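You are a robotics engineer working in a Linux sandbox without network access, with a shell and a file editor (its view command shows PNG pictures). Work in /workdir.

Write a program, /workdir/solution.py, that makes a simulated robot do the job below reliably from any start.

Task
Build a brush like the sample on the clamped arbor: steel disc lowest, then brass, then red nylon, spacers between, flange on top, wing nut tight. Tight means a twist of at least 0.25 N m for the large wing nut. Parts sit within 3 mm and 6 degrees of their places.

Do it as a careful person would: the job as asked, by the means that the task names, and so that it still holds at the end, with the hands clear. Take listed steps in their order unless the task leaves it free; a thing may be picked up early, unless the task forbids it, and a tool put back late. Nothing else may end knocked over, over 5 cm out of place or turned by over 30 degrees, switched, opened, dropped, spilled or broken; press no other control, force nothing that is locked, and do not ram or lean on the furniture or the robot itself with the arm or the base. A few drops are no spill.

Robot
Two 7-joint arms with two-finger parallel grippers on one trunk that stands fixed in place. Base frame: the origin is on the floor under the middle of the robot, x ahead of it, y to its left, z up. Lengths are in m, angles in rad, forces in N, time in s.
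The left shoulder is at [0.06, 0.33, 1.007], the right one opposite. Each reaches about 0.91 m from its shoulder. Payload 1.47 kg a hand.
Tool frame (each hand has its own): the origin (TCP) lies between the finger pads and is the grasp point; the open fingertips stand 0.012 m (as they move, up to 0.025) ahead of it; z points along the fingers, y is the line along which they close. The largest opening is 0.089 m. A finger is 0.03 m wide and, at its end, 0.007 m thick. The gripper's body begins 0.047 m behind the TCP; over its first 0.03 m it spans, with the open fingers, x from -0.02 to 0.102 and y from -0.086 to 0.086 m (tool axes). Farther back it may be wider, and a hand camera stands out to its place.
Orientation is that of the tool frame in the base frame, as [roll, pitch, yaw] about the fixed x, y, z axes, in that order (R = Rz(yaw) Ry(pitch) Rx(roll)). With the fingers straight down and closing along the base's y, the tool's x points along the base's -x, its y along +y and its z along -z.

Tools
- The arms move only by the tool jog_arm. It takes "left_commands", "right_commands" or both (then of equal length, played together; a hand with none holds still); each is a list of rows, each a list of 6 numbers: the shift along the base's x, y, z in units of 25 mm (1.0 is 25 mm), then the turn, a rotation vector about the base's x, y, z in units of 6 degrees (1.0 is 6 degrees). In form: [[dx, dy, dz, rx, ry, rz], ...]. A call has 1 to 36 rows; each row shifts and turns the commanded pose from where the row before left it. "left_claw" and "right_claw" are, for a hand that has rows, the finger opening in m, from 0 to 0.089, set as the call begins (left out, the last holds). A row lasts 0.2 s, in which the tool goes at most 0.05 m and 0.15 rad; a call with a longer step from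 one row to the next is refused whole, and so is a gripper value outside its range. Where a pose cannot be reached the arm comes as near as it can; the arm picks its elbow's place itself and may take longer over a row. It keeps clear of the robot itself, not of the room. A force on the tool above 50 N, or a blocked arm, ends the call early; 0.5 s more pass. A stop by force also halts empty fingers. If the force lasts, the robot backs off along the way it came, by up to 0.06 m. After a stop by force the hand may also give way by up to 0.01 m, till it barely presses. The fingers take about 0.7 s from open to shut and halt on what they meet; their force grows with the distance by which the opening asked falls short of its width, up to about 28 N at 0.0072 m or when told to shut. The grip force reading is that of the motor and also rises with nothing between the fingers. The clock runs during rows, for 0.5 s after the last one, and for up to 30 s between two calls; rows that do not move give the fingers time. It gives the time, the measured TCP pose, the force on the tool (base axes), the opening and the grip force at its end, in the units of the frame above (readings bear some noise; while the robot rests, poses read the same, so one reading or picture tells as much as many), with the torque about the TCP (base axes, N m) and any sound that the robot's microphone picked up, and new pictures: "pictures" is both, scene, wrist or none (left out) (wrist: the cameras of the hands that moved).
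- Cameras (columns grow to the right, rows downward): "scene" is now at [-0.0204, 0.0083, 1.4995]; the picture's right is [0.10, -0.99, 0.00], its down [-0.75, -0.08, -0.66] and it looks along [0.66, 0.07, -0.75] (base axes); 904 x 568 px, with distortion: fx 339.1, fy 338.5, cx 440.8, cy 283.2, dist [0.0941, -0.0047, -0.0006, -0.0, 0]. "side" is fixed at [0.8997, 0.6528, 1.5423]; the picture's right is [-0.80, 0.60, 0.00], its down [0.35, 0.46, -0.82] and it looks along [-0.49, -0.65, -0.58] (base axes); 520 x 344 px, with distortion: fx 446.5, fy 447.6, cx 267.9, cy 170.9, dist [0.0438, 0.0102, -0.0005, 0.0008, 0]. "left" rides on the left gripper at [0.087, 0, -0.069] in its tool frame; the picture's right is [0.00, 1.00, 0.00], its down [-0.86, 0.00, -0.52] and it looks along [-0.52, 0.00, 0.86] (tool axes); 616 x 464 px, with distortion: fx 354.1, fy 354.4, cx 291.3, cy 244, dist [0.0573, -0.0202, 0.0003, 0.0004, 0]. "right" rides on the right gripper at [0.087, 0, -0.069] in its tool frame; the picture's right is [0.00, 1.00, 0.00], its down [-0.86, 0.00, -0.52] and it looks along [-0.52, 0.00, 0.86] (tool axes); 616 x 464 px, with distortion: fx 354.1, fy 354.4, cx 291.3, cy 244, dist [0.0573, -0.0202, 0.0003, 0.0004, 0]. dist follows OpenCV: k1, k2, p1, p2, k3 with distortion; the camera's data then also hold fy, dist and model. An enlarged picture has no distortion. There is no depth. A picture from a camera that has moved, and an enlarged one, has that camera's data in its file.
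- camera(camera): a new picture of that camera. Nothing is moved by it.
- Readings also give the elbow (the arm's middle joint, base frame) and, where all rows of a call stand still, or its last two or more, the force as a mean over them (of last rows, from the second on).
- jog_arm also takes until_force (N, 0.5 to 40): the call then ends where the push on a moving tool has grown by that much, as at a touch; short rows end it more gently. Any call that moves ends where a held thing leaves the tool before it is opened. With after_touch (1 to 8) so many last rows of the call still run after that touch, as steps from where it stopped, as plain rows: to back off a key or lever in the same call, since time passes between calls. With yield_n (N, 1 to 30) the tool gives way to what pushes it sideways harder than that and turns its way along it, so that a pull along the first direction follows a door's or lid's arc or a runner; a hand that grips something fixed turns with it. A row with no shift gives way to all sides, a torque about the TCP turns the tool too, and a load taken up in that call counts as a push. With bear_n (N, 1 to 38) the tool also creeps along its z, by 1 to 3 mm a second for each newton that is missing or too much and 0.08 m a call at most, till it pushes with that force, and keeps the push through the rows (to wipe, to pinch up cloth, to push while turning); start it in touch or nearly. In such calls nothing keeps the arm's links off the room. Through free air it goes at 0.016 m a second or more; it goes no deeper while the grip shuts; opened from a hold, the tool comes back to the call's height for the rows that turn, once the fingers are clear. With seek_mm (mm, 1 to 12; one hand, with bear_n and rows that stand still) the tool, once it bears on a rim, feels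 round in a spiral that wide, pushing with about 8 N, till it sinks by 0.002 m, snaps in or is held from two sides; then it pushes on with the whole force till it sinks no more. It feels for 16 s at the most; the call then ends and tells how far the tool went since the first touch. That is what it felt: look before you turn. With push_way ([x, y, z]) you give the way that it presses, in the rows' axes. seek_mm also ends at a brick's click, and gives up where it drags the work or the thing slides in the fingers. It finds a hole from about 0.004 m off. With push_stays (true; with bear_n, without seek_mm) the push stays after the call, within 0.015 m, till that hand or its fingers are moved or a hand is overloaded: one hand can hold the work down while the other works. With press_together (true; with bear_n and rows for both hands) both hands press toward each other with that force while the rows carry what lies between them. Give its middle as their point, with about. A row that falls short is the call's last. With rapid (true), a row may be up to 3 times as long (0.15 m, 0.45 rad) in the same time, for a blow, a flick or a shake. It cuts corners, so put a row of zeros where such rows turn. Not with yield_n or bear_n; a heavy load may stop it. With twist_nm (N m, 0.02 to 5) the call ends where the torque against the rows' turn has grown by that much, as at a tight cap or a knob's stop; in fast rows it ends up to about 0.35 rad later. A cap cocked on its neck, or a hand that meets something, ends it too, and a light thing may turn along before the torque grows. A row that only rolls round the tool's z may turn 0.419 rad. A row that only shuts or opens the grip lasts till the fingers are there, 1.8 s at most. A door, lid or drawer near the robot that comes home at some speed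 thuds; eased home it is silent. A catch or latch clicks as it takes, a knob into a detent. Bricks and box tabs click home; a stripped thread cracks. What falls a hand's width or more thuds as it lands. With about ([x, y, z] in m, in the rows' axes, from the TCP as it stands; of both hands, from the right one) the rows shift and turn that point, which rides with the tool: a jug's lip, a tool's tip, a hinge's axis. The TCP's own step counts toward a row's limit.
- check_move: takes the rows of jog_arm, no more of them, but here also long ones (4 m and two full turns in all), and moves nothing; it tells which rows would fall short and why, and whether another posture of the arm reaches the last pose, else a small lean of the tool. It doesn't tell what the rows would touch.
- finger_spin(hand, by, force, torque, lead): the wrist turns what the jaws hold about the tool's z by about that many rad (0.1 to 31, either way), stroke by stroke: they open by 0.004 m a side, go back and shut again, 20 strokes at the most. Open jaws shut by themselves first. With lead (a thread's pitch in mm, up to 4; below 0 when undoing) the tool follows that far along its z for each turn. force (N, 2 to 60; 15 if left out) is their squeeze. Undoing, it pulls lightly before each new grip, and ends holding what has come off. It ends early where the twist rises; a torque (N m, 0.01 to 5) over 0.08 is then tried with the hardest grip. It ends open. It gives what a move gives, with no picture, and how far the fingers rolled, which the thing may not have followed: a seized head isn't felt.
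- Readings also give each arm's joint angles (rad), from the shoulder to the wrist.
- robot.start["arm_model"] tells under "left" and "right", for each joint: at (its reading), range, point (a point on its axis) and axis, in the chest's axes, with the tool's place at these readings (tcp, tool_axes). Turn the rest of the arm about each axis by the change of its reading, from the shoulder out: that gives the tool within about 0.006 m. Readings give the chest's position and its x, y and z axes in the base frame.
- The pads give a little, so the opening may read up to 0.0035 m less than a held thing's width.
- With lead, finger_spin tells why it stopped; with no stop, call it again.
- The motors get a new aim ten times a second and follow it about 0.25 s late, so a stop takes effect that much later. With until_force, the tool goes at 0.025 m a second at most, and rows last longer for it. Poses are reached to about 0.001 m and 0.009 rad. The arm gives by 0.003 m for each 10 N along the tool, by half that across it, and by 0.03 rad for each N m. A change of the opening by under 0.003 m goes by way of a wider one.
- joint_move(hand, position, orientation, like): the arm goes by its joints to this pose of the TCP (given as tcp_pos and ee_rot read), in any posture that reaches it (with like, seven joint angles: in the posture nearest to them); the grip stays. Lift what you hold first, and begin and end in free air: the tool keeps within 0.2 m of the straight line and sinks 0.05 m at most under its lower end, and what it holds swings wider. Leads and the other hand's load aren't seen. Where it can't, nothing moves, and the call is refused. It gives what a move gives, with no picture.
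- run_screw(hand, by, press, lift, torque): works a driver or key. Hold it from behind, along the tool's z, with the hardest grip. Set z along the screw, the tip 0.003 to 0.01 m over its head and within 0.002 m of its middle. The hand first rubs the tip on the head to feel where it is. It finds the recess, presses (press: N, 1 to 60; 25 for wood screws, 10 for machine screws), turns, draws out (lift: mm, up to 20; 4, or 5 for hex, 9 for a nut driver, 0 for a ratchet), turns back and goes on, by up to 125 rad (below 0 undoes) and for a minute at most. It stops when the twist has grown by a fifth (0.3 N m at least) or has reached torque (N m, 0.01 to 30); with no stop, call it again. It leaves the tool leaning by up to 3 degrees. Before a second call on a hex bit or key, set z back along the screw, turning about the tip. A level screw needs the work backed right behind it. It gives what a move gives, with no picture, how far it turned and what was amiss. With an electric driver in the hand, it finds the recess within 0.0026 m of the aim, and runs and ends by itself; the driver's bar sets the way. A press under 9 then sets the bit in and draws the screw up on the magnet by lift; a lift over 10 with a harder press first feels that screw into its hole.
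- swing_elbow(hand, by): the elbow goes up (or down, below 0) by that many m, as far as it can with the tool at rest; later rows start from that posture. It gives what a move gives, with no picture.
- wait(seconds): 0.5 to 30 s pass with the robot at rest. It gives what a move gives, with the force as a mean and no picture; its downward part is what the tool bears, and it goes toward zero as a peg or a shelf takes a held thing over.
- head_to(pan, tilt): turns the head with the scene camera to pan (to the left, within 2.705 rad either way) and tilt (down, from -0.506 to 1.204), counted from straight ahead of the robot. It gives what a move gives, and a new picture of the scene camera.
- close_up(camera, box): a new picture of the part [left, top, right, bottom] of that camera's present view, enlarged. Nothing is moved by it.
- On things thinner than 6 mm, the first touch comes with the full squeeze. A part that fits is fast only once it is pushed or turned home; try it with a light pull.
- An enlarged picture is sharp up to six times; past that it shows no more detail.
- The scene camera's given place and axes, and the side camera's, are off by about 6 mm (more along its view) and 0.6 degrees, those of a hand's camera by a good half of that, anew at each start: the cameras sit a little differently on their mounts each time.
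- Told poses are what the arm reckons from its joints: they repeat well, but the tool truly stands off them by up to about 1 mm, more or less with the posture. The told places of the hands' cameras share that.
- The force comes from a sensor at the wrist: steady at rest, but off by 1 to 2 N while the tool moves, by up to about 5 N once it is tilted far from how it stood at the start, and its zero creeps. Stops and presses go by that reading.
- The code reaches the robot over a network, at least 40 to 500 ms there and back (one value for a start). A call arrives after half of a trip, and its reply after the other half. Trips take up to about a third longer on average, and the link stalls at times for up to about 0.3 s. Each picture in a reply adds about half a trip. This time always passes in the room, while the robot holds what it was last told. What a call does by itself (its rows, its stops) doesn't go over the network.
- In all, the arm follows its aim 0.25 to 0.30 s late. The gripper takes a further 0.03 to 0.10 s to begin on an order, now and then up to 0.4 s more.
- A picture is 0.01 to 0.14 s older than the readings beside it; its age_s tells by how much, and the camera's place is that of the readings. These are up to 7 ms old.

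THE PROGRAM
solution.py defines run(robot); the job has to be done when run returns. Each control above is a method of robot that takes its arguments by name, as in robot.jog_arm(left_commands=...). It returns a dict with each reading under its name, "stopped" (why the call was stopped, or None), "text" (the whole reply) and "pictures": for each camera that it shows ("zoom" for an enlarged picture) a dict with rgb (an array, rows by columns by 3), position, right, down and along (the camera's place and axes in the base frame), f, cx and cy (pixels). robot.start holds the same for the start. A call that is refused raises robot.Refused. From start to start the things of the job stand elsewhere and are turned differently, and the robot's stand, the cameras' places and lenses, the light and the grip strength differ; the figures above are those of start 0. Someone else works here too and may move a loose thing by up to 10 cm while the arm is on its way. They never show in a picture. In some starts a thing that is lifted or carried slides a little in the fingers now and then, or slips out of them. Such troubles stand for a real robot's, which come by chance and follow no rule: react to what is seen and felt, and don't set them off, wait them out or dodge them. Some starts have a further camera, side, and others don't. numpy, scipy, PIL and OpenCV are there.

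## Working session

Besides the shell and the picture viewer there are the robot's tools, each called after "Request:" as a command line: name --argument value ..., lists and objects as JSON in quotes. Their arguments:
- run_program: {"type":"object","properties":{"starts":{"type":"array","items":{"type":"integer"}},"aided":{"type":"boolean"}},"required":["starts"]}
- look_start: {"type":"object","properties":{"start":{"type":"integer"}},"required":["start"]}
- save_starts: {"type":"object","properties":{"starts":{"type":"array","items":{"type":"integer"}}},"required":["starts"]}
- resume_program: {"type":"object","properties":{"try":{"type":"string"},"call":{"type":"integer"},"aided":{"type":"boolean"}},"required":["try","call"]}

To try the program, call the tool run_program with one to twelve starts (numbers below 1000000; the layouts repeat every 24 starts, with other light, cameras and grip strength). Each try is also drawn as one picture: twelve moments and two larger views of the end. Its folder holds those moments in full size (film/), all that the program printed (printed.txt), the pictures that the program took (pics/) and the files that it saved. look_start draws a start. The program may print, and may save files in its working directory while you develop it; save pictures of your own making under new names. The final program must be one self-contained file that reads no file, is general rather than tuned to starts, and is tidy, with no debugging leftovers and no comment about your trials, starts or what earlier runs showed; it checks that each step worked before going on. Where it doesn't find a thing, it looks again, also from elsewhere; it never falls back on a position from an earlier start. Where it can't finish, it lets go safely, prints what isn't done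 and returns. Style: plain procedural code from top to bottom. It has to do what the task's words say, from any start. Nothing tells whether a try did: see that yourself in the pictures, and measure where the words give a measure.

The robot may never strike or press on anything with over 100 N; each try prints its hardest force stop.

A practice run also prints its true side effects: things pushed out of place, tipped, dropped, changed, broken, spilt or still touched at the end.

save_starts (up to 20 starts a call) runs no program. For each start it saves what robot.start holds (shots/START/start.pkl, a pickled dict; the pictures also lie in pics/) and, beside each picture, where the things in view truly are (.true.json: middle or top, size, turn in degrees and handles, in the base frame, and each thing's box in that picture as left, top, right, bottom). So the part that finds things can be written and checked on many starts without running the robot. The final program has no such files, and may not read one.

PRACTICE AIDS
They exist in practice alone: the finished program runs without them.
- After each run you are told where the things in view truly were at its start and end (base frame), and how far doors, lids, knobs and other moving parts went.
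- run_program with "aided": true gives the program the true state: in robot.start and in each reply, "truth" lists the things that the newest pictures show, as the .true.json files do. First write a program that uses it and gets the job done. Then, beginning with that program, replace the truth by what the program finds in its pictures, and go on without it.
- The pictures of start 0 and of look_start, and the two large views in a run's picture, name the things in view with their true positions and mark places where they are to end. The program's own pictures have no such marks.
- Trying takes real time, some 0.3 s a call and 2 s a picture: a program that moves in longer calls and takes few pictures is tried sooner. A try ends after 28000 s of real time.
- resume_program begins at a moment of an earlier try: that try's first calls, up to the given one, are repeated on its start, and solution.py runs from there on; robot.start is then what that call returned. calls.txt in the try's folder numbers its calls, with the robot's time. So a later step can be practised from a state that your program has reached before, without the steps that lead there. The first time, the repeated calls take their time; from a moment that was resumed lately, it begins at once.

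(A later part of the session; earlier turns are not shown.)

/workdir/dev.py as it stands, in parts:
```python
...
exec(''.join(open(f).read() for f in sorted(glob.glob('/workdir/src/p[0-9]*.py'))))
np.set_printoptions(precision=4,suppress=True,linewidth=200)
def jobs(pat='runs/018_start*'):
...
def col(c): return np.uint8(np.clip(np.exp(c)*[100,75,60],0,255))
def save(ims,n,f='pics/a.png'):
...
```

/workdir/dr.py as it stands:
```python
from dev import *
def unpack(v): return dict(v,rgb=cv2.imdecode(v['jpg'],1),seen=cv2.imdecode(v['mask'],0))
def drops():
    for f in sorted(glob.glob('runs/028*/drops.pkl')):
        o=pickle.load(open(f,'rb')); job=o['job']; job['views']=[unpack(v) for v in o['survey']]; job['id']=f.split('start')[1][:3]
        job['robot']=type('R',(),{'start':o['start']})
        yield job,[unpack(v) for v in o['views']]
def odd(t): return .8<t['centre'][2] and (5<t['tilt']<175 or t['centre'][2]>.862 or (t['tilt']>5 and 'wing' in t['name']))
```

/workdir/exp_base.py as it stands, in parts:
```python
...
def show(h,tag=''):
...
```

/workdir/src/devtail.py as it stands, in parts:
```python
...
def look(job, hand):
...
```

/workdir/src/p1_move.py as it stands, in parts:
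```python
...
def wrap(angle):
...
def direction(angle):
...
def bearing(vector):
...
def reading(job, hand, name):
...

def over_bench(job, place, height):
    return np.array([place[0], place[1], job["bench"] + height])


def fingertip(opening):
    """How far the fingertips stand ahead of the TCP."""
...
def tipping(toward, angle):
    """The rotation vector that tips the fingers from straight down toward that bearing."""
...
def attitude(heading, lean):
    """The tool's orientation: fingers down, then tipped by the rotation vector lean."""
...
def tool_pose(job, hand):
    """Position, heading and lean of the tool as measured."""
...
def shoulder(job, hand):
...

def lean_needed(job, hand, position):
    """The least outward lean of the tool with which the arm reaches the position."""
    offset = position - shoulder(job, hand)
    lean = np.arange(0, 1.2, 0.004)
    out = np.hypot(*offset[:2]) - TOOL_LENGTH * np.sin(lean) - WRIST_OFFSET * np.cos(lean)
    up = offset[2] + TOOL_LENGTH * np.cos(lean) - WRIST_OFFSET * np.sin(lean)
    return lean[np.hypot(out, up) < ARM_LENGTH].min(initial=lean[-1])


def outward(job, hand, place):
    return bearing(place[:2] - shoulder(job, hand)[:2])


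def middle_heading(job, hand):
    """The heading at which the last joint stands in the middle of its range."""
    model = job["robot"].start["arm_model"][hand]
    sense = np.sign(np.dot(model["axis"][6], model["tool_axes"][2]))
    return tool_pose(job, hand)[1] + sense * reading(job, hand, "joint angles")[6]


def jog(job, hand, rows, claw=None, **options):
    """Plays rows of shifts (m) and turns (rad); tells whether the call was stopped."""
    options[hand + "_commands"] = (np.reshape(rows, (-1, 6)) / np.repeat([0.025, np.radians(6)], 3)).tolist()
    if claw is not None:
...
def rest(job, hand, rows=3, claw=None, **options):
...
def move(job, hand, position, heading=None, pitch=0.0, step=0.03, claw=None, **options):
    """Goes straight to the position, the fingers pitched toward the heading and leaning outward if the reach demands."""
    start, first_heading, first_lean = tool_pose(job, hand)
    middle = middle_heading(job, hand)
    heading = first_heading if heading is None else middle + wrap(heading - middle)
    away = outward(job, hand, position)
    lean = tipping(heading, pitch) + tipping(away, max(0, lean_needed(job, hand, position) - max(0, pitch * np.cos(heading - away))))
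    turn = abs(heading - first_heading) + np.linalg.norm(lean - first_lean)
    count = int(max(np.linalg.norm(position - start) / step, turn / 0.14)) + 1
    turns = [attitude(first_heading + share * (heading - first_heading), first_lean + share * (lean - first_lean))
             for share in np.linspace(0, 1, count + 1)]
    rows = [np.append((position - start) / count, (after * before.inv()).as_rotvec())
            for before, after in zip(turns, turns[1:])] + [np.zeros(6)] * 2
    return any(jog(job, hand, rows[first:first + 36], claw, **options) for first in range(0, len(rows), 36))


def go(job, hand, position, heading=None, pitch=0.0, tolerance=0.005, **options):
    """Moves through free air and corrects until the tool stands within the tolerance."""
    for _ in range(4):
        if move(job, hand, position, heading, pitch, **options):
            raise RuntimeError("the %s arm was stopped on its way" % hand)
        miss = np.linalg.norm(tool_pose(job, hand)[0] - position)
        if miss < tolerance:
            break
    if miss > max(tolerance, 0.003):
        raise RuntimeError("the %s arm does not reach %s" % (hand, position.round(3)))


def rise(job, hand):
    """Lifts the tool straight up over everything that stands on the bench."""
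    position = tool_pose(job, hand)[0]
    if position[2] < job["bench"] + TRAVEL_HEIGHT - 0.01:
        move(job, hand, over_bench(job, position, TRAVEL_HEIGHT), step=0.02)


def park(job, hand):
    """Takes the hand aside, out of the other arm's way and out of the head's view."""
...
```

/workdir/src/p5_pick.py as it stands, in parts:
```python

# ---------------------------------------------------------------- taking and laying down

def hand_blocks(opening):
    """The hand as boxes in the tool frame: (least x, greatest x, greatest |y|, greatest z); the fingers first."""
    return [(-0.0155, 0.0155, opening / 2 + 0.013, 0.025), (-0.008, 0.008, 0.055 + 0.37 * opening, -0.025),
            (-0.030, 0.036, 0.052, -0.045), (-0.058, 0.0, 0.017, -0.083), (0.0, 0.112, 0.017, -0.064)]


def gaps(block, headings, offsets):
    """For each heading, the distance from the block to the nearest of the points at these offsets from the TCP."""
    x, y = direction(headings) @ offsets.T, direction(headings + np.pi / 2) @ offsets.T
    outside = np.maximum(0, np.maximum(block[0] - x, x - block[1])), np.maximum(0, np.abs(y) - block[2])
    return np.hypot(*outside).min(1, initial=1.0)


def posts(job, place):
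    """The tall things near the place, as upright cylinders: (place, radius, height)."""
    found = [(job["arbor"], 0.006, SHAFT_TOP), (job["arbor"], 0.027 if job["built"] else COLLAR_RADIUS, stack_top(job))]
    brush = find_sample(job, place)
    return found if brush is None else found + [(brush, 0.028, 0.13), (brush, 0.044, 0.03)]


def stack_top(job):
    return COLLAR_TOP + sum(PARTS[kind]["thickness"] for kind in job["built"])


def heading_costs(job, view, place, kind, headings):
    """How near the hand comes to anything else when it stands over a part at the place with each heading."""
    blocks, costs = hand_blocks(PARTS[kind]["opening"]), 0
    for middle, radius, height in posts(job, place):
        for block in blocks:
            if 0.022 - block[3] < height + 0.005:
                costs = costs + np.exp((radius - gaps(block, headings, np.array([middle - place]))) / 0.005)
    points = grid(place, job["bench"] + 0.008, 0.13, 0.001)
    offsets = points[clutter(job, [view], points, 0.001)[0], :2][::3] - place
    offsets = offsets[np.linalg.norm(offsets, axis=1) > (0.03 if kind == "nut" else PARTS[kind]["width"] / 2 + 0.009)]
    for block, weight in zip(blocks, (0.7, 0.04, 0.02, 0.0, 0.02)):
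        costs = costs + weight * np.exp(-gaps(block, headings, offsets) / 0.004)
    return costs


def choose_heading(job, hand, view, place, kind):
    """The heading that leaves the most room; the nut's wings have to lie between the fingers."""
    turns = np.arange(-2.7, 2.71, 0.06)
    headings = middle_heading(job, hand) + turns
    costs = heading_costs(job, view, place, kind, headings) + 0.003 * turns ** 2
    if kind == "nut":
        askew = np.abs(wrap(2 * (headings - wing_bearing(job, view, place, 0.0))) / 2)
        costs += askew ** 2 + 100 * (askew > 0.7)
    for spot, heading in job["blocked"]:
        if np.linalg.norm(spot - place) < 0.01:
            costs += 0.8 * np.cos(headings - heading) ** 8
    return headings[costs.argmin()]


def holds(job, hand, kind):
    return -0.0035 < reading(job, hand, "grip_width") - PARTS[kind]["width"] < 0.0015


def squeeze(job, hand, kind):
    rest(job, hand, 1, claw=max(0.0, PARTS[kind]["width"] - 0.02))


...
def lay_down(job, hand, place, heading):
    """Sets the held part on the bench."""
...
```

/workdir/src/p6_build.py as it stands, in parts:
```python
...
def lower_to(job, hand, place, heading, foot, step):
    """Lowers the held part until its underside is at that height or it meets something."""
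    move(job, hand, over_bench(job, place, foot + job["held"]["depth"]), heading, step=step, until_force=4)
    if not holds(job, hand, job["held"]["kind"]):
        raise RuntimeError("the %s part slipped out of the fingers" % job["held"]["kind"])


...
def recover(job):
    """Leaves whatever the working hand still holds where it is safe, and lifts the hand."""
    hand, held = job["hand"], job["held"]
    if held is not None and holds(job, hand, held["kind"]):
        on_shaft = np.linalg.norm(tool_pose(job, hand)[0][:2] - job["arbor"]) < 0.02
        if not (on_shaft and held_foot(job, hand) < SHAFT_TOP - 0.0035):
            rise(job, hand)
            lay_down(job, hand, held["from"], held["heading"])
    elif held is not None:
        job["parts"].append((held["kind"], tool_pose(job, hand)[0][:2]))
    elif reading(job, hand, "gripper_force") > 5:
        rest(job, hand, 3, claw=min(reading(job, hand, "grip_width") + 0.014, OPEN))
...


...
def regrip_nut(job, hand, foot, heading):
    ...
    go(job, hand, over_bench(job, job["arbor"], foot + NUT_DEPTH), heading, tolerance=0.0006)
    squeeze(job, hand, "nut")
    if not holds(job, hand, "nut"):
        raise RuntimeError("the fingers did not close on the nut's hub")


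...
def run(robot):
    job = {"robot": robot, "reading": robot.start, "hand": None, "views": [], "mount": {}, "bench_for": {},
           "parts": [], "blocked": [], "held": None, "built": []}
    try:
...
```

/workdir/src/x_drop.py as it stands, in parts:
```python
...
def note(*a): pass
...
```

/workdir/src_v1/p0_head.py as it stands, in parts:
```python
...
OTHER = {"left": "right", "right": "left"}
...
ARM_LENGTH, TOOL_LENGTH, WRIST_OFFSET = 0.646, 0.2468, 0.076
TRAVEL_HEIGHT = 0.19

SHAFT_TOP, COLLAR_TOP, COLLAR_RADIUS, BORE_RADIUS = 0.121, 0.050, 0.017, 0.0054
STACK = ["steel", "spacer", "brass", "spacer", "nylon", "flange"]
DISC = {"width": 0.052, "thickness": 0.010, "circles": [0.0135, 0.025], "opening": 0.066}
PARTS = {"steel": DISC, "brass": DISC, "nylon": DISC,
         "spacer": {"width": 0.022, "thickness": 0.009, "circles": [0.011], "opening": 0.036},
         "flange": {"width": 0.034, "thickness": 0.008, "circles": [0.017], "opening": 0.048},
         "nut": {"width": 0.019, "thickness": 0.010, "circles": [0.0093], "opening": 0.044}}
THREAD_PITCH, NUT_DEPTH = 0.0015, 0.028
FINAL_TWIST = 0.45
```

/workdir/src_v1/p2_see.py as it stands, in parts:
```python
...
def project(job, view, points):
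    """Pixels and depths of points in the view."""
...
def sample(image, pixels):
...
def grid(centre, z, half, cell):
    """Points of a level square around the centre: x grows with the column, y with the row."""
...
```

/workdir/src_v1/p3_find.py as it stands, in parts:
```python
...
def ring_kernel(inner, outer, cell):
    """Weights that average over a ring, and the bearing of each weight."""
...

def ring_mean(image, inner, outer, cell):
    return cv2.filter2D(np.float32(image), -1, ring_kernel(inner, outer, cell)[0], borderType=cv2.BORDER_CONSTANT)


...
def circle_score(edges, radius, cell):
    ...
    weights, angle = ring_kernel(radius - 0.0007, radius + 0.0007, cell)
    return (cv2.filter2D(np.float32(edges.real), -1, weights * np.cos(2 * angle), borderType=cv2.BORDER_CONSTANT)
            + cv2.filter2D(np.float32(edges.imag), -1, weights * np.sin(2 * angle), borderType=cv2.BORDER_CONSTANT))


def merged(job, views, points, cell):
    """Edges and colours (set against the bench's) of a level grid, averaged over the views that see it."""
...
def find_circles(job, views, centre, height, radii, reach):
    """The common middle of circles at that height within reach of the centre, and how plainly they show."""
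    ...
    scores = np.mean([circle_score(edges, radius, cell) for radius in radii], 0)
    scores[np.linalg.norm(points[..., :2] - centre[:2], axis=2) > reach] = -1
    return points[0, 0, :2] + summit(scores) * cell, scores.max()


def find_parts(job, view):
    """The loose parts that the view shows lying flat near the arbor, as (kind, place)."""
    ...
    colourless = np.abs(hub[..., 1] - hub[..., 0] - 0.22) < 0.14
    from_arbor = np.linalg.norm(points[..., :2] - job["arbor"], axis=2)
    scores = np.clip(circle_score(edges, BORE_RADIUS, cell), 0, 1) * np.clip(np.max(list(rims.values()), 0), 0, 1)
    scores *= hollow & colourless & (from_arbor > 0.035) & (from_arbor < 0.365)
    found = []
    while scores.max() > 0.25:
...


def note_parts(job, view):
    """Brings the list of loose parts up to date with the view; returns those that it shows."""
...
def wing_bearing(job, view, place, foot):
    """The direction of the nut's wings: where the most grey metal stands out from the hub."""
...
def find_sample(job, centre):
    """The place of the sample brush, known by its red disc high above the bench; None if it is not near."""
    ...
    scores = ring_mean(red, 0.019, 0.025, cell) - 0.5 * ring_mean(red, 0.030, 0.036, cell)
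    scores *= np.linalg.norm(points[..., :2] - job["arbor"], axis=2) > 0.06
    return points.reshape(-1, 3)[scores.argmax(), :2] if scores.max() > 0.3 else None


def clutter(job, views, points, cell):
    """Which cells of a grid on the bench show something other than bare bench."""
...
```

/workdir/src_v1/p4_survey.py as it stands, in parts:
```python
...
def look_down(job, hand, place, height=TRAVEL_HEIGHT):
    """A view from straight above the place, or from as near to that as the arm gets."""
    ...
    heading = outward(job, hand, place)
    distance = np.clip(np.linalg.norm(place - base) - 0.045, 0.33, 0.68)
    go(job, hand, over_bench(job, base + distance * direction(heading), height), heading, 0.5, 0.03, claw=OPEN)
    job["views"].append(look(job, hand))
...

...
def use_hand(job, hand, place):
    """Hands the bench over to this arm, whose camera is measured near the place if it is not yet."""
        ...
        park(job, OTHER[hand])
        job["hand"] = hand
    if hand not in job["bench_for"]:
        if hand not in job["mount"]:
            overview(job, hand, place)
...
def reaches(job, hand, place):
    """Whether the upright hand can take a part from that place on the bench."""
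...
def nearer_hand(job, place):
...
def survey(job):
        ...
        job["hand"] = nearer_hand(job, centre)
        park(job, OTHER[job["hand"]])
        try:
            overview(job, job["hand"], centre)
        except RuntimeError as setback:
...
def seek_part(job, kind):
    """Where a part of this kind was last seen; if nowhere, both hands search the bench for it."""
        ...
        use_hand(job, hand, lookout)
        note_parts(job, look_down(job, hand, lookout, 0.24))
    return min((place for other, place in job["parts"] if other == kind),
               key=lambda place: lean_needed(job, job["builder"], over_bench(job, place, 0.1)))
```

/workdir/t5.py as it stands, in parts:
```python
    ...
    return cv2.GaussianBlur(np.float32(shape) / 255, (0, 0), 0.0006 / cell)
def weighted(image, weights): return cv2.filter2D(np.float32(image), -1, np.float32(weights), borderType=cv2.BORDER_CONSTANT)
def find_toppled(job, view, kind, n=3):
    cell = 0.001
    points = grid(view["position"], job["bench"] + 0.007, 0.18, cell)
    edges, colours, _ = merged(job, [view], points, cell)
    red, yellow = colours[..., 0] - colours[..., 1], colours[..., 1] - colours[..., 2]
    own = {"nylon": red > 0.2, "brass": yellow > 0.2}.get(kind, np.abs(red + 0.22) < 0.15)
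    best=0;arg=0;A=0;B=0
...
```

View /workdir/pics/a.png

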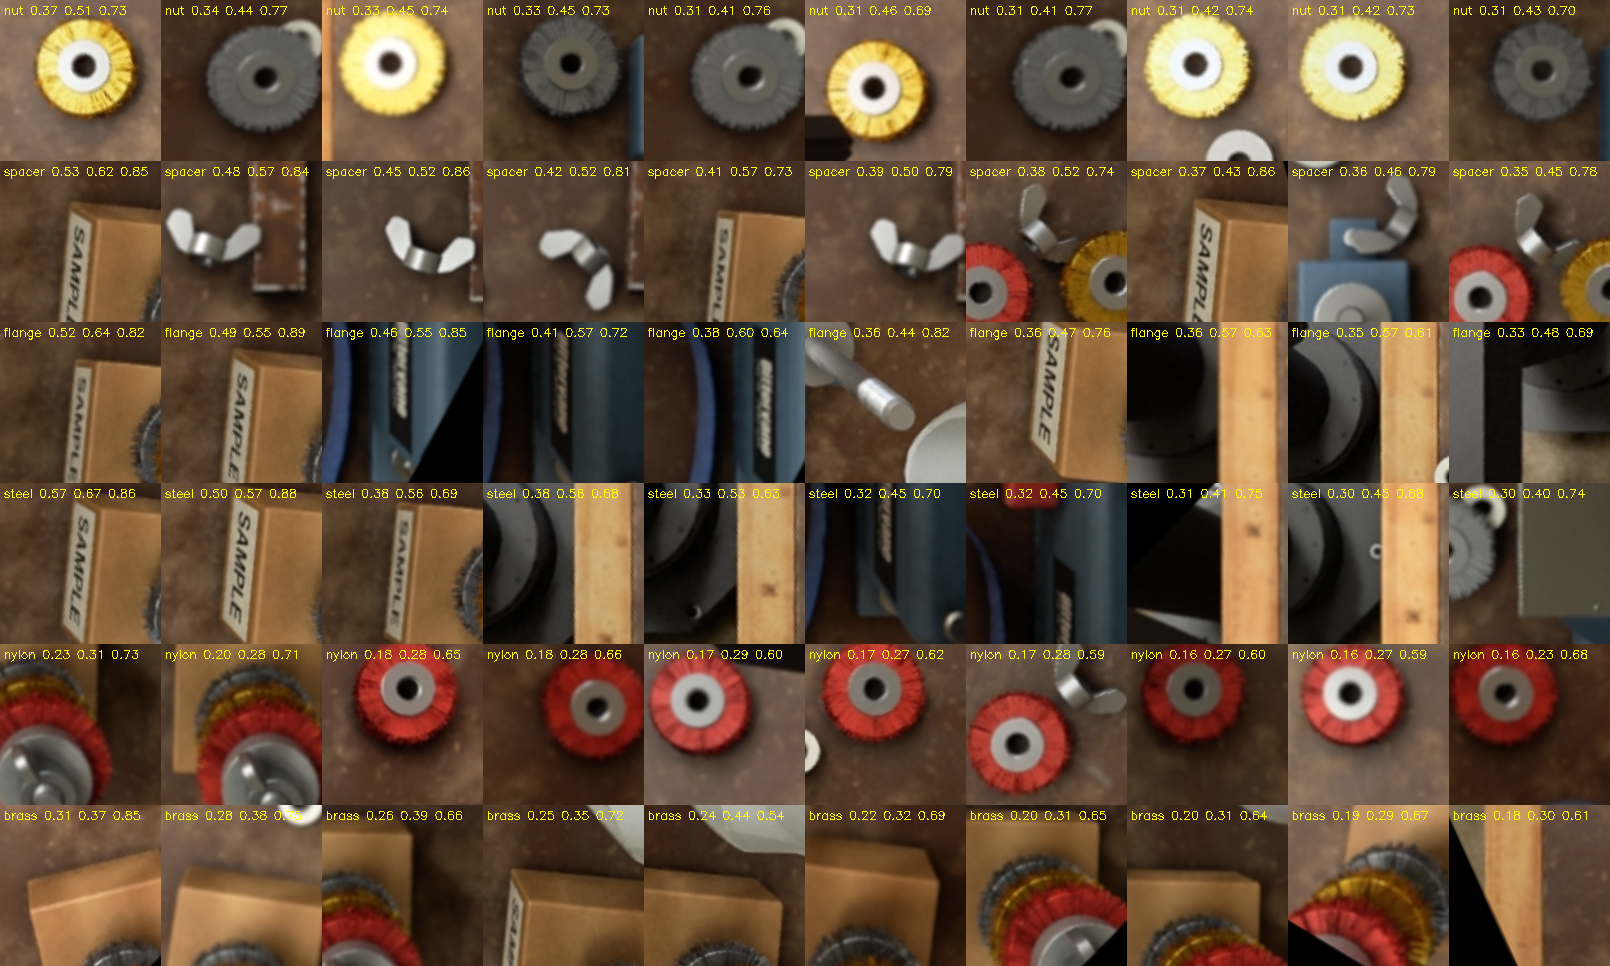

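```bash
cd /workdir && python3 - <<'EOF'
p='src/p0_head.py'; s=open(p).read()
a=s.index('SHAFT_TOP, COLLAR_TOP')
s=s[:a]+'''SHAFT_TOP, COLLAR_TOP, COLLAR_RADIUS, BORE_RADIUS = 0.121, 0.050, 0.017, 0.0054
STACK = ["steel", "spacer", "brass", "spacer", "nylon", "flange"]
DISC = {"width": 0.052, "span": 0.052, "thickness": 0.010, "circles": [0.0135, 0.025], "opening": 0.066}
PARTS = {"steel": DISC, "brass": DISC, "nylon": DISC,
         "spacer": {"width": 0.022, "span": 0.022, "thickness": 0.009, "circles": [0.011], "opening": 0.036},
         "flange": {"width": 0.034, "span": 0.034, "thickness": 0.008, "circles": [0.017], "opening": 0.048},
         "nut": {"width": 0.019, "span": 0.047, "thickness": 0.010, "circles": [0.0093], "opening": 0.044}}
# Half the outline of the nut on its side, from above: x runs from the hub to the wings.
TOPPLED_NUT = [(0.0, 0.0), (-0.003, 0.0095), (0.005, 0.014), (0.0065, 0.019), (0.005, 0.0222), (-0.0005, 0.0237),
               (-0.0095, 0.0155), (-0.0125, 0.0095), (-0.016, 0.005)]
THREAD_PITCH, NUT_DEPTH = 0.0015, 0.028
FINAL_TWIST = 0.45

# For each pitch of a grip, how far the TCP stands from the part along the heading.
GRIP_SHIFTS = {0.0: 0.0, 0.17: -0.0095, -0.17: 0.0095, 0.4: -0.004, -0.4: 0.004, -0.55: 0.002}
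TURN_FROM, TURN_TO = -0.55, 0.95
'''
open(p,'w').write(s)

p='src/p1_move.py'; s=open(p).read()
a=s.index('def lean_needed'); b=s.index('def middle_heading')
s=s[:a]+'''def outward(job, hand, place):
    return bearing(place[:2] - shoulder(job, hand)[:2])


def lean_needed(job, hand, position, lean=np.zeros(3)):
    """How much further the tool has to lean outward for the arm to reach the position."""
    more = np.arange(0, 1.2, 0.004)
    axes = Rotation.from_rotvec(lean + np.outer(more, tipping(outward(job, hand, position), 1))).apply([0, 0, -1])
    wrist = position - TOOL_LENGTH * axes - shoulder(job, hand)
    along, across = np.sum(wrist * axes, 1), np.linalg.norm(np.cross(wrist, axes), axis=1)
    return more[np.hypot(along, across - WRIST_OFFSET) < ARM_LENGTH].min(initial=more[-1])


'''+s[b:]
s=s.replace('''    away = outward(job, hand, position)
    lean = tipping(heading, pitch) + tipping(away, max(0, lean_needed(job, hand, position) - max(0, pitch * np.cos(heading - away))))
''','''    lean = tipping(heading, pitch)
    lean += tipping(outward(job, hand, position), lean_needed(job, hand, position, lean))
''')
s=s.replace('''    if miss > max(tolerance, 0.003):''','''    askew = 0 if heading is None else abs(wrap(tool_pose(job, hand)[1] - heading))
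    if miss > max(tolerance, 0.003) or askew > 0.15:''')
s=s.replace('''def over_bench(''','''def distance(points, place):
    """Level distances of the points from the place."""
    return np.linalg.norm(points[..., :2] - place[:2], axis=-1)


def over_bench(''')
s+='''

def unwind(job, hand):
    """Gives the arm a new posture if its first joint has strayed toward its stop."""
    if abs(reading(job, hand, "joint angles")[0]) > 1.2:
        park(job, hand)
        job["reading"] = job["robot"].joint_move(
            hand=hand, position=job["reading"][hand + "_tcp_pos"], orientation=job["reading"][hand + "_ee_rot"],
            like=[0, -0.3, 0, 1.5, 0, 1.8, 0])
'''
open(p,'w').write(s)

p='src/p3_find.py'; s=open(p).read()
s=s.replace('''def ring_mean(image, inner, outer, cell):
    return cv2.filter2D(np.float32(image), -1, ring_kernel(inner, outer, cell)[0], borderType=cv2.BORDER_CONSTANT)
''','''def weighted(image, weights):
    return cv2.filter2D(np.float32(image), -1, np.float32(weights), borderType=cv2.BORDER_CONSTANT)


def ring_mean(image, inner, outer, cell):
    return weighted(image, ring_kernel(inner, outer, cell)[0])
''')
s=s.replace('''    return (cv2.filter2D(np.float32(edges.real), -1, weights * np.cos(2 * angle), borderType=cv2.BORDER_CONSTANT)
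            + cv2.filter2D(np.float32(edges.imag), -1, weights * np.sin(2 * angle), borderType=cv2.BORDER_CONSTANT))''',
'''    return weighted(edges.real, weights * np.cos(2 * angle)) + weighted(edges.imag, weights * np.sin(2 * angle))''')
s=s.replace("scores[np.linalg.norm(points[..., :2] - centre[:2], axis=2) > reach] = -1","scores[distance(points, centre) > reach] = -1")
s=s.replace('''    from_arbor = np.linalg.norm(points[..., :2] - job["arbor"], axis=2)
''','').replace('''    scores *= hollow & colourless & (from_arbor > 0.035) & (from_arbor < 0.365)
''','''    scores *= hollow & colourless & near_arbor(job, points)
''')
s=s.replace('''def find_parts(''','''def near_arbor(job, points):
    """Which points lie in the stretch of bench where the brush's parts are looked for."""
    return (distance(points, job["arbor"]) > 0.035) & (distance(points, job["arbor"]) < 0.365)


def find_parts(''')
s=s.replace('''    scores *= np.linalg.norm(points[..., :2] - job["arbor"], axis=2) > 0.06''','''    scores *= distance(points, job["arbor"]) > 0.06''')
a=s.index('def clutter')
s=s[:a]+'''def stack_top(job):
    return COLLAR_TOP + sum(PARTS[kind]["thickness"] for kind in job["built"])


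def relief(job, views, points, cell):
    """How high things stand on each cell of a grid on the bench, and which cells the views show."""
    edges, colours, count = merged(job, views, points, cell)
    colours = cv2.GaussianBlur(np.float32(colours), (0, 0), 0.0015 / cell)
    red, yellow = colours[..., 0] - colours[..., 1], colours[..., 1] - colours[..., 2]
    odd = (np.abs(red) > 0.15) | (yellow > 0.3) | (np.abs(edges) > 0.4)
    _, labels, sizes, _ = cv2.connectedComponentsWithStats(np.uint8(odd))
    heights = 0.01 * (odd & (sizes[labels, cv2.CC_STAT_AREA] * cell ** 2 > 6e-5))
    heights[(red < -0.33) & (distance(points, job["arbor"]) < 0.042)] = 0.02

    pale = (red < -0.1) & (colours.mean(2) > 0.3) & (distance(points, job["arbor"]) > 0.065)
    for kind, place in job["parts"]:
        pale &= distance(points, place) > PARTS[kind]["span"] / 2 + 0.004
    heights[cv2.morphologyEx(np.uint8(pale), cv2.MORPH_OPEN, np.ones((round(0.028 / cell) | 1,) * 2)) > 0] = 0.08

    posts = [(place, PARTS[kind]["width"] / 2, 0.01) for kind, place in job["parts"]]
    posts += [(job["arbor"], 0.006, SHAFT_TOP), (job["arbor"], 0.027 if job["built"] else COLLAR_RADIUS, stack_top(job))]
    brush = find_sample(job, points.mean((0, 1)))
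    if brush is not None:
        posts += [(brush, 0.028, 0.13), (brush, 0.044, 0.03)]
    for place, radius, height in posts:
        heights = np.maximum(heights, height * (distance(points, place) < radius))
    return heights, count > 0


def toppled_shape(kind, axis, cell):
    """A picture, from above, of the part lying on its side with its axis along that bearing."""
    part, size = PARTS[kind], round(0.031 / cell)
    half = np.array(TOPPLED_NUT) if kind == "nut" else np.array([(1, 1), (-1, 1)]) * [part["thickness"], part["width"]] / 2
    corners = np.vstack([half, half[::-1] * [1, -1]]) @ [direction(axis), direction(axis + np.pi / 2)]
    shape = np.zeros((2 * size + 1, 2 * size + 1), np.uint8)
    cv2.fillPoly(shape, [np.int32((corners / cell + size) * 16)], 255, cv2.LINE_AA, shift=4)
    return cv2.GaussianBlur(shape / 255, (0, 0), 0.0006 / cell)


def find_toppled(job, view, kind):
    """Place and axis of a part of this kind that the view shows lying on its side, as a list of one or none."""
    cell = 0.001
    points = grid(view["position"], job["bench"] + 0.007, 0.18, cell)
    edges, colours, _ = merged(job, [view], points, cell)
    heights = relief(job, [view], points, cell)[0]
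    red, yellow = colours[..., 0] - colours[..., 1], colours[..., 1] - colours[..., 2]
    own = {"nylon": red > 0.2, "brass": yellow > 0.2}.get(kind, np.abs(red + 0.22) < 0.15) & (heights < 0.025)
    for other, place in job["parts"]:
        own &= distance(points, place) > PARTS[other]["span"] / 2
    best, found = 0.28, []
    for axis in np.arange(0, 2 * np.pi, 0.1):
        shape = toppled_shape(kind, axis, cell)
        rim = (np.gradient(shape, axis=1) + 1j * np.gradient(shape, axis=0)) ** 2
        border = cv2.dilate(shape, np.ones((11, 11))) - cv2.dilate(shape, np.ones((5, 5)))
        outline = (weighted(edges.real, rim.real) + weighted(edges.imag, rim.imag)) / np.abs(rim).sum()
        filling = weighted(own, shape / shape.sum()) - 0.5 * weighted(heights > 0, border / border.sum())
        scores = np.maximum(outline, 0) * filling * near_arbor(job, points)
        if scores.max() > best:
            best, found = scores.max(), [(points.reshape(-1, 3)[scores.argmax(), :2], axis)]
    note("toppled", kind, best, found)
    return found
'''
open(p,'w').write(s)

p='src/p4_survey.py'; s=open(p).read()
s=s.replace('''    distance = np.clip(np.linalg.norm(place - base) - 0.045, 0.33, 0.68)
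    go(job, hand, over_bench(job, base + distance * direction(heading), height)''','''    stretch = np.clip(distance(place, base) - 0.045, 0.33, 0.68)
    go(job, hand, over_bench(job, base + stretch * direction(heading), height)''')
s=s.replace('''        job["hand"] = hand
    if hand not in job["bench_for"]:''','''        job["hand"] = hand
    unwind(job, hand)
    if hand not in job["bench_for"]:''')
s=s.replace('''        park(job, OTHER[job["hand"]])
''','''        park(job, OTHER[job["hand"]])
        unwind(job, job["hand"])
''')
s=s.replace('''        note_parts(job, look_down(job, hand, lookout, 0.24))
''','''        view = look_down(job, hand, lookout, 0.24)
        if all(other != kind for other, _ in note_parts(job, view)):
            job["parts"] += [(kind, place) for place, _ in find_toppled(job, view, kind)]
''')
s+='''

def locate(job, hand, kind, place):
    """Looks down on the part; returns the view, its place and, if it lies on its side, the bearing of its axis."""
    for _ in range(3):
        view, expected = look_down(job, hand, place), place
        job["parts"] = [entry for entry in job["parts"] if distance(entry[1], expected) > 0.01]
        flat = [(spot, None) for other, spot in note_parts(job, view) if other == kind]
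        found = flat or find_toppled(job, view, kind)
        if not found:
            raise RuntimeError("the %s part no longer lies where it was" % kind)
        place, axis = min(found, key=lambda entry: distance(entry[0], expected))
        if not flat:
            job["parts"].append((kind, place))
        if distance(place, expected) < 0.025:
            break
    return view, place, axis
'''
open(p,'w').write(s)

open('src/p5_pick.py','w').write('''

# ---------------------------------------------------------------- taking and laying down

def hand_blocks(opening):
    """Fingers, linkage, body, back, camera and wrist as boxes in the tool frame: least x, greatest x, |y| and z."""
    return [(-0.0155, 0.0155, opening / 2 + 0.013, fingertip(opening)), (-0.008, 0.008, 0.055 + 0.37 * opening, -0.025),
            (-0.026, 0.036, 0.052, -0.045), (-0.058, 0.0, 0.017, -0.083), (0.0, 0.112, 0.017, -0.064),
            (-0.06, 0.06, 0.06, -0.15)]


def stoop(opening, pitch):
    """How far the fingers' lowest corner lies under the TCP."""
    return fingertip(opening) * np.cos(pitch) + 0.0155 * abs(np.sin(pitch))


def surroundings(job, views, place, radius):
    """Points on the things around the place; what lies low within the radius is the part itself."""
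    cell = 0.002
    points = grid(place, job["bench"] + 0.008, 0.26, cell)
    heights = relief(job, views, points, cell)[0]
    heights[(distance(points, place) < radius) & (heights < 0.015)] = 0
    kept = distance(points, place) < 0.06
    kept[::3, ::3] = True
    tops = np.column_stack([points[kept, :2], heights[kept]])
    return np.vstack([np.minimum(tops[tops[:, 2] > level], [9, 9, level + 0.03]) for level in np.arange(0, 0.13, 0.03)]
                     + [[9, 9, 9]]) + [0, 0, job["bench"]]


def grip_cost(job, hand, things, place, opening, heading, pitch):
    """Grows as the hand, gripping at the place, comes near other things or near the limits of its arm."""
    lean = tipping(heading, pitch)
    position = over_bench(job, place + GRIP_SHIFTS.get(pitch, -0.02) * direction(heading), stoop(opening, pitch))
    x, y, z = attitude(heading, lean).inv().apply(things - position).T
    gaps = [np.max([back - x, x - front, np.abs(y) - side, z - end], 0).min() for back, front, side, end in hand_blocks(opening)]
    wrist_folded = pitch * np.cos(heading - outward(job, hand, place)) > 0.58
    return (np.exp(-np.array(gaps) / 0.004).sum() + 30 * lean_needed(job, hand, position, lean) + 30 * wrist_folded
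            + 0.003 * wrap(heading - middle_heading(job, hand)) ** 2)


def choose_grip(job, hand, kind, view, place, axis, opening):
    """Heading and pitch for taking the part: upright, or so as to turn a toppled one over, unless things are in the way."""
    things = surroundings(job, [view], place, PARTS[kind]["span"] / 2 + 0.007)
    headings = middle_heading(job, hand) + np.arange(-2.7, 2.71, 0.06)
    wings = wing_bearing(job, view, place, 0.0) if kind == "nut" and axis is None else None
    costs = {(heading, pitch): abs(pitch) + 0.5 * (pitch != 0) for heading in headings for pitch in GRIP_SHIFTS if pitch != TURN_FROM}
    for heading, pitch in costs:
        if wings is not None:
            askew = abs(wrap(2 * (heading - wings)) / 2)
            costs[heading, pitch] += askew ** 2 + 30 * (askew > 0.7)
        elif axis is not None:
            costs[heading, pitch] += 0.8 + 0.5 * abs(np.sin(2 * (heading - axis))) + 0.3 * abs(np.sin(heading - axis))
    if axis is not None:
        costs.update({(heading, TURN_FROM): 0.0 for heading in [axis, axis + np.pi][:1 if kind == "nut" else 2]
                      if abs(wrap(heading - middle_heading(job, hand))) < 2.8})
    for heading, pitch in costs:
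        costs[heading, pitch] += grip_cost(job, hand, things, place, opening, heading, pitch)
        costs[heading, pitch] += sum(np.cos(heading - tried) ** 8 for spot, tried, tried_pitch in job["tries"]
                                     if distance(spot, place) < 0.01 and tried_pitch == pitch)
    note("grip", kind, axis, np.array(min(costs, key=costs.get)), min(costs.values()))
    return min(costs, key=costs.get)


def holds(job, hand):
    return abs(reading(job, hand, "grip_width") - job["held"]["width"]) < 0.003


def squeeze(job, hand, width):
    """Closes the fingers hard on something of that width; tells whether they have met it."""
    rest(job, hand, 1, claw=max(0.0, width - 0.02))
    return -0.0035 < reading(job, hand, "grip_width") - width < 0.0015


def touch_down(job, hand, place, heading, pitch, height):
    """Lowers the TCP to a little under that height, slowly at the end, and stops at any touch."""
    if not move(job, hand, over_bench(job, place, height + 0.008), heading, pitch, step=0.005, until_force=4):
        move(job, hand, over_bench(job, place, height - 0.006), heading, pitch, step=0.001, until_force=3)


def close_look(job, hand, kind, view, place):
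    """From just above the part: its exact place, how high it is propped up, and how plainly it shows."""
    near, part = look(job, hand), PARTS[kind]
    circles = [BORE_RADIUS] + part["circles"]
    raised = max(np.arange(0, 0.023, 0.002), key=lambda height: find_circles(
        job, [view, near], place, part["thickness"] + height, circles, 0.005)[1])
    raised *= raised > 0.003
    return raised, *find_circles(job, [near], place, part["thickness"] + raised, circles, 0.005)


def take(job, hand, kind, view, place, axis):
    """Grips the part that the view shows at the place and lifts it."""
    part = PARTS[kind]
    opening = part["opening"] if axis is None else part["span"] + 0.014
    go(job, hand, over_bench(job, place, TRAVEL_HEIGHT), claw=opening)
    heading, pitch = choose_grip(job, hand, kind, view, place, axis, opening)
    first_try = all(distance(spot, place) > 0.01 for spot, _, _ in job["tries"])
    job["tries"].append((place, heading, pitch))
    shift, low = GRIP_SHIFTS[pitch] * direction(heading), stoop(opening, pitch)
    go(job, hand, over_bench(job, place + shift, TRAVEL_HEIGHT), heading, pitch, tolerance=0.002)
    if move(job, hand, over_bench(job, place + shift, low + 0.035), heading, pitch, step=0.005, until_force=4):
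        raise RuntimeError("the hand met something on its way down to the %s part" % kind)

    raised, flat = 0.0, False
    if axis is None:
        raised, spot, plainness = close_look(job, hand, kind, view, place)
        note("close", raised * 1000, (spot - place) * 1000, plainness)
        if plainness < 0.33 and first_try:
            raise RuntimeError("the %s part no longer lies flat under the hand" % kind)
        if kind == "nut" and raised > 0.008:
            rise(job, hand)
            return take(job, hand, kind, view, place, wing_bearing(job, view, place, -0.008) + np.pi / 2)
        place, flat = (place, False) if plainness < 0.33 else (spot, raised == 0)
    go(job, hand, over_bench(job, place + shift, low + 0.033), heading, pitch, tolerance=0.001)
    touch_down(job, hand, place + shift, heading, pitch, low + (raised + 0.006 if raised else 0))
    foot = tool_pose(job, hand)[0][2] - low
    if foot > job["bench"] + raised + (0.005 if flat else 0.013):
        raise RuntimeError("the hand met something on its way down to the %s part" % kind)

    width = part["width"] if axis is None else part["span"]
    move(job, hand, np.append(place + shift, foot + stoop(width, pitch) + (0.0008 if pitch else 0.0015)), heading, pitch)
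    any_width = not flat and pitch != TURN_FROM
    if not squeeze(job, hand, 0 if any_width else width) and not any_width or reading(job, hand, "grip_width") < 0.005:
        raise RuntimeError("the fingers did not close on the %s part" % kind)
    job["held"] = {"kind": kind, "width": reading(job, hand, "grip_width"), "opening": opening, "pitch": pitch,
                   "depth": tool_pose(job, hand)[0][2] - foot, "upright": flat and pitch == 0,
                   "axis": None if axis is None else axis - heading}
    job["parts"] = [entry for entry in job["parts"] if distance(entry[1], place) > 0.008]
    job["tries"] = []
    rise(job, hand)
    if not holds(job, hand):
        raise RuntimeError("the %s part slipped out of the fingers" % kind)


def let_go(job, hand):
    """Opens just enough to free what is held and lifts the hand away."""
    if job["held"] is not None:
        rest(job, hand, 3, claw=job["held"]["opening"])
        job["held"] = None
    rise(job, hand)


def free_spot(job, hand):
    """A bare spot of the bench, away from tall things, that this hand and the building hand both reach."""
    cell = 0.002
    points = grid(job["arbor"], job["bench"] + 0.005, 0.26, cell)
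    heights, seen = relief(job, job["views"], points, cell)
    room, headroom = (cv2.distanceTransform(np.uint8(free), cv2.DIST_L2, 5) * cell
                      for free in (seen & (heights == 0), heights < 0.04))
    merits = np.minimum(room, 0.055) + 0.3 * np.minimum(headroom, 0.11) - 0.03 * distance(points, shoulder(job, hand))
    spots = points[::5, ::5, :2].reshape(-1, 2)[np.argsort(-merits[::5, ::5].ravel())]
    return next(spot for spot in spots if reaches(job, hand, spot) and reaches(job, job["builder"], spot))


def set_aside(job, hand):
    """Lays the held part on a free spot; a toppled one is turned over, or laid ready for that."""
    held, place = job["held"], free_spot(job, hand)
    pitch = TURN_TO if held["pitch"] == TURN_FROM else held["pitch"]
    rise(job, hand)
    go(job, hand, over_bench(job, place, TRAVEL_HEIGHT), middle_heading(job, hand))
    things = surroundings(job, job["views"], place, 0.0)

    def cost(heading):
        wings_off = 0 if held["axis"] is None or pitch == TURN_TO else abs(wrap(heading + held["axis"] - outward(job, hand, place))) - 2.3
        return grip_cost(job, hand, things, place, held["opening"], heading, pitch) + wings_off ** 2

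    heading = min(middle_heading(job, hand) + np.arange(-2.4, 2.41, 0.1), key=cost)
    note("aside", place, heading - outward(job, hand, place), pitch, cost(heading))
    stand = place + GRIP_SHIFTS.get(pitch, -0.02) * direction(heading)
    go(job, hand, over_bench(job, stand, TRAVEL_HEIGHT), heading)
    go(job, hand, over_bench(job, stand, TRAVEL_HEIGHT), heading, pitch)
    touch_down(job, hand, stand, heading, pitch, stoop(held["width"], pitch))
    let_go(job, hand)
    job["parts"].insert(0, (held["kind"], place))


def fetch(job, kind):
    """Gets a part upright into the building hand; one that is far off, hemmed in or toppled is first set aside."""
    for _ in range(5):
        place = seek_part(job, kind)
        hand = job["builder"] if reaches(job, job["builder"], place) else nearer_hand(job, place)
        use_hand(job, hand, place)
        view, place, axis = locate(job, hand, kind, place)
        if reaches(job, hand, place) or hand == nearer_hand(job, place):
            take(job, hand, kind, view, place, axis)
            if hand == job["builder"] and job["held"]["upright"]:
                return
            set_aside(job, hand)
    raise RuntimeError("the %s part cannot be gripped upright" % kind)
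''')

p='src/p6_build.py'; s=open(p).read()
s=s.replace('holds(job, hand, job["held"]["kind"])','holds(job, hand)').replace('holds(job, hand, kind)','holds(job, hand)').replace('holds(job, hand, held["kind"])','holds(job, hand)')
s=s.replace('''            rise(job, hand)
            lay_down(job, hand, held["from"], held["heading"])
''','''            set_aside(job, hand)
''')
s=s.replace('''    squeeze(job, hand, "nut")
    if not holds(job, hand, "nut"):''','''    if not squeeze(job, hand, PARTS["nut"]["width"]):''')
s=s.replace('"blocked": []','"tries": []')
open(p,'w').write(s)
EOF
./mk.sh; cat > t6.py <<'EOF'
from dr import *
ims=[];done=set()
for job,V in drops():
    job['tries']=[]
    cases={}
    for v in V:
        for t in v['truth']:
            if odd(t) or (t['centre'][2]>.8 and np.hypot(*(t['centre'][:2]-job['arbor']))<.052):
                k=(t['name'],tuple(np.round(t['centre'],2)),t['tilt']//5); d=np.hypot(*(v['position'][:2]-t['centre'][:2]))+v['position'][2]*.1
                if k not in cases or d<cases[k][0]: cases[k]=(d,v,t)
    for d,v,t in list(cases.values())[-3:]:
        job['parts']=[]; f=note_parts(job,v)
        P=grid(t['centre'],job['bench']+.008,.26,.002); H,_=relief(job,[v],P,.002)
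        im=np.ascontiguousarray(sample(v['rgb'],project(job,v,P)[0]))
        for lo,c in ((.005,(0,255,0)),(.015,(0,255,255)),(.04,(255,0,255)),(.1,(255,255,255))):
            cv2.drawContours(im,cv2.findContours(np.uint8(H>lo),cv2.RETR_LIST,cv2.CHAIN_APPROX_NONE)[0],-1,c,1)
        ims.append(im[::-1])
    P=grid(job['arbor'],job['bench']+.005,.26,.002); job['parts']=[]; H,seen=relief(job,job['views'],P,.002)
    im=col(merged(job,job['views'],P,.002)[1])
    for lo,c in ((.005,(0,255,0)),(.015,(0,255,255)),(.04,(255,0,255)),(.1,(255,255,255))):
        cv2.drawContours(im,cv2.findContours(np.uint8(H>lo),cv2.RETR_LIST,cv2.CHAIN_APPROX_NONE)[0],-1,c,1)
    s=(free_spot(job,job['builder'])-P[0,0,:2])/.002; cv2.circle(im,(int(s[0]),int(s[1])),13,(255,255,0),1)
    ims.append(im[::-1])
save(ims,6)
EOF
sed -i 's/^np.set_printoptions/def note(*a): pass\nnp.set_printoptions/' dev.py; python3 t6.py
```

```text
1081 solution.py
```

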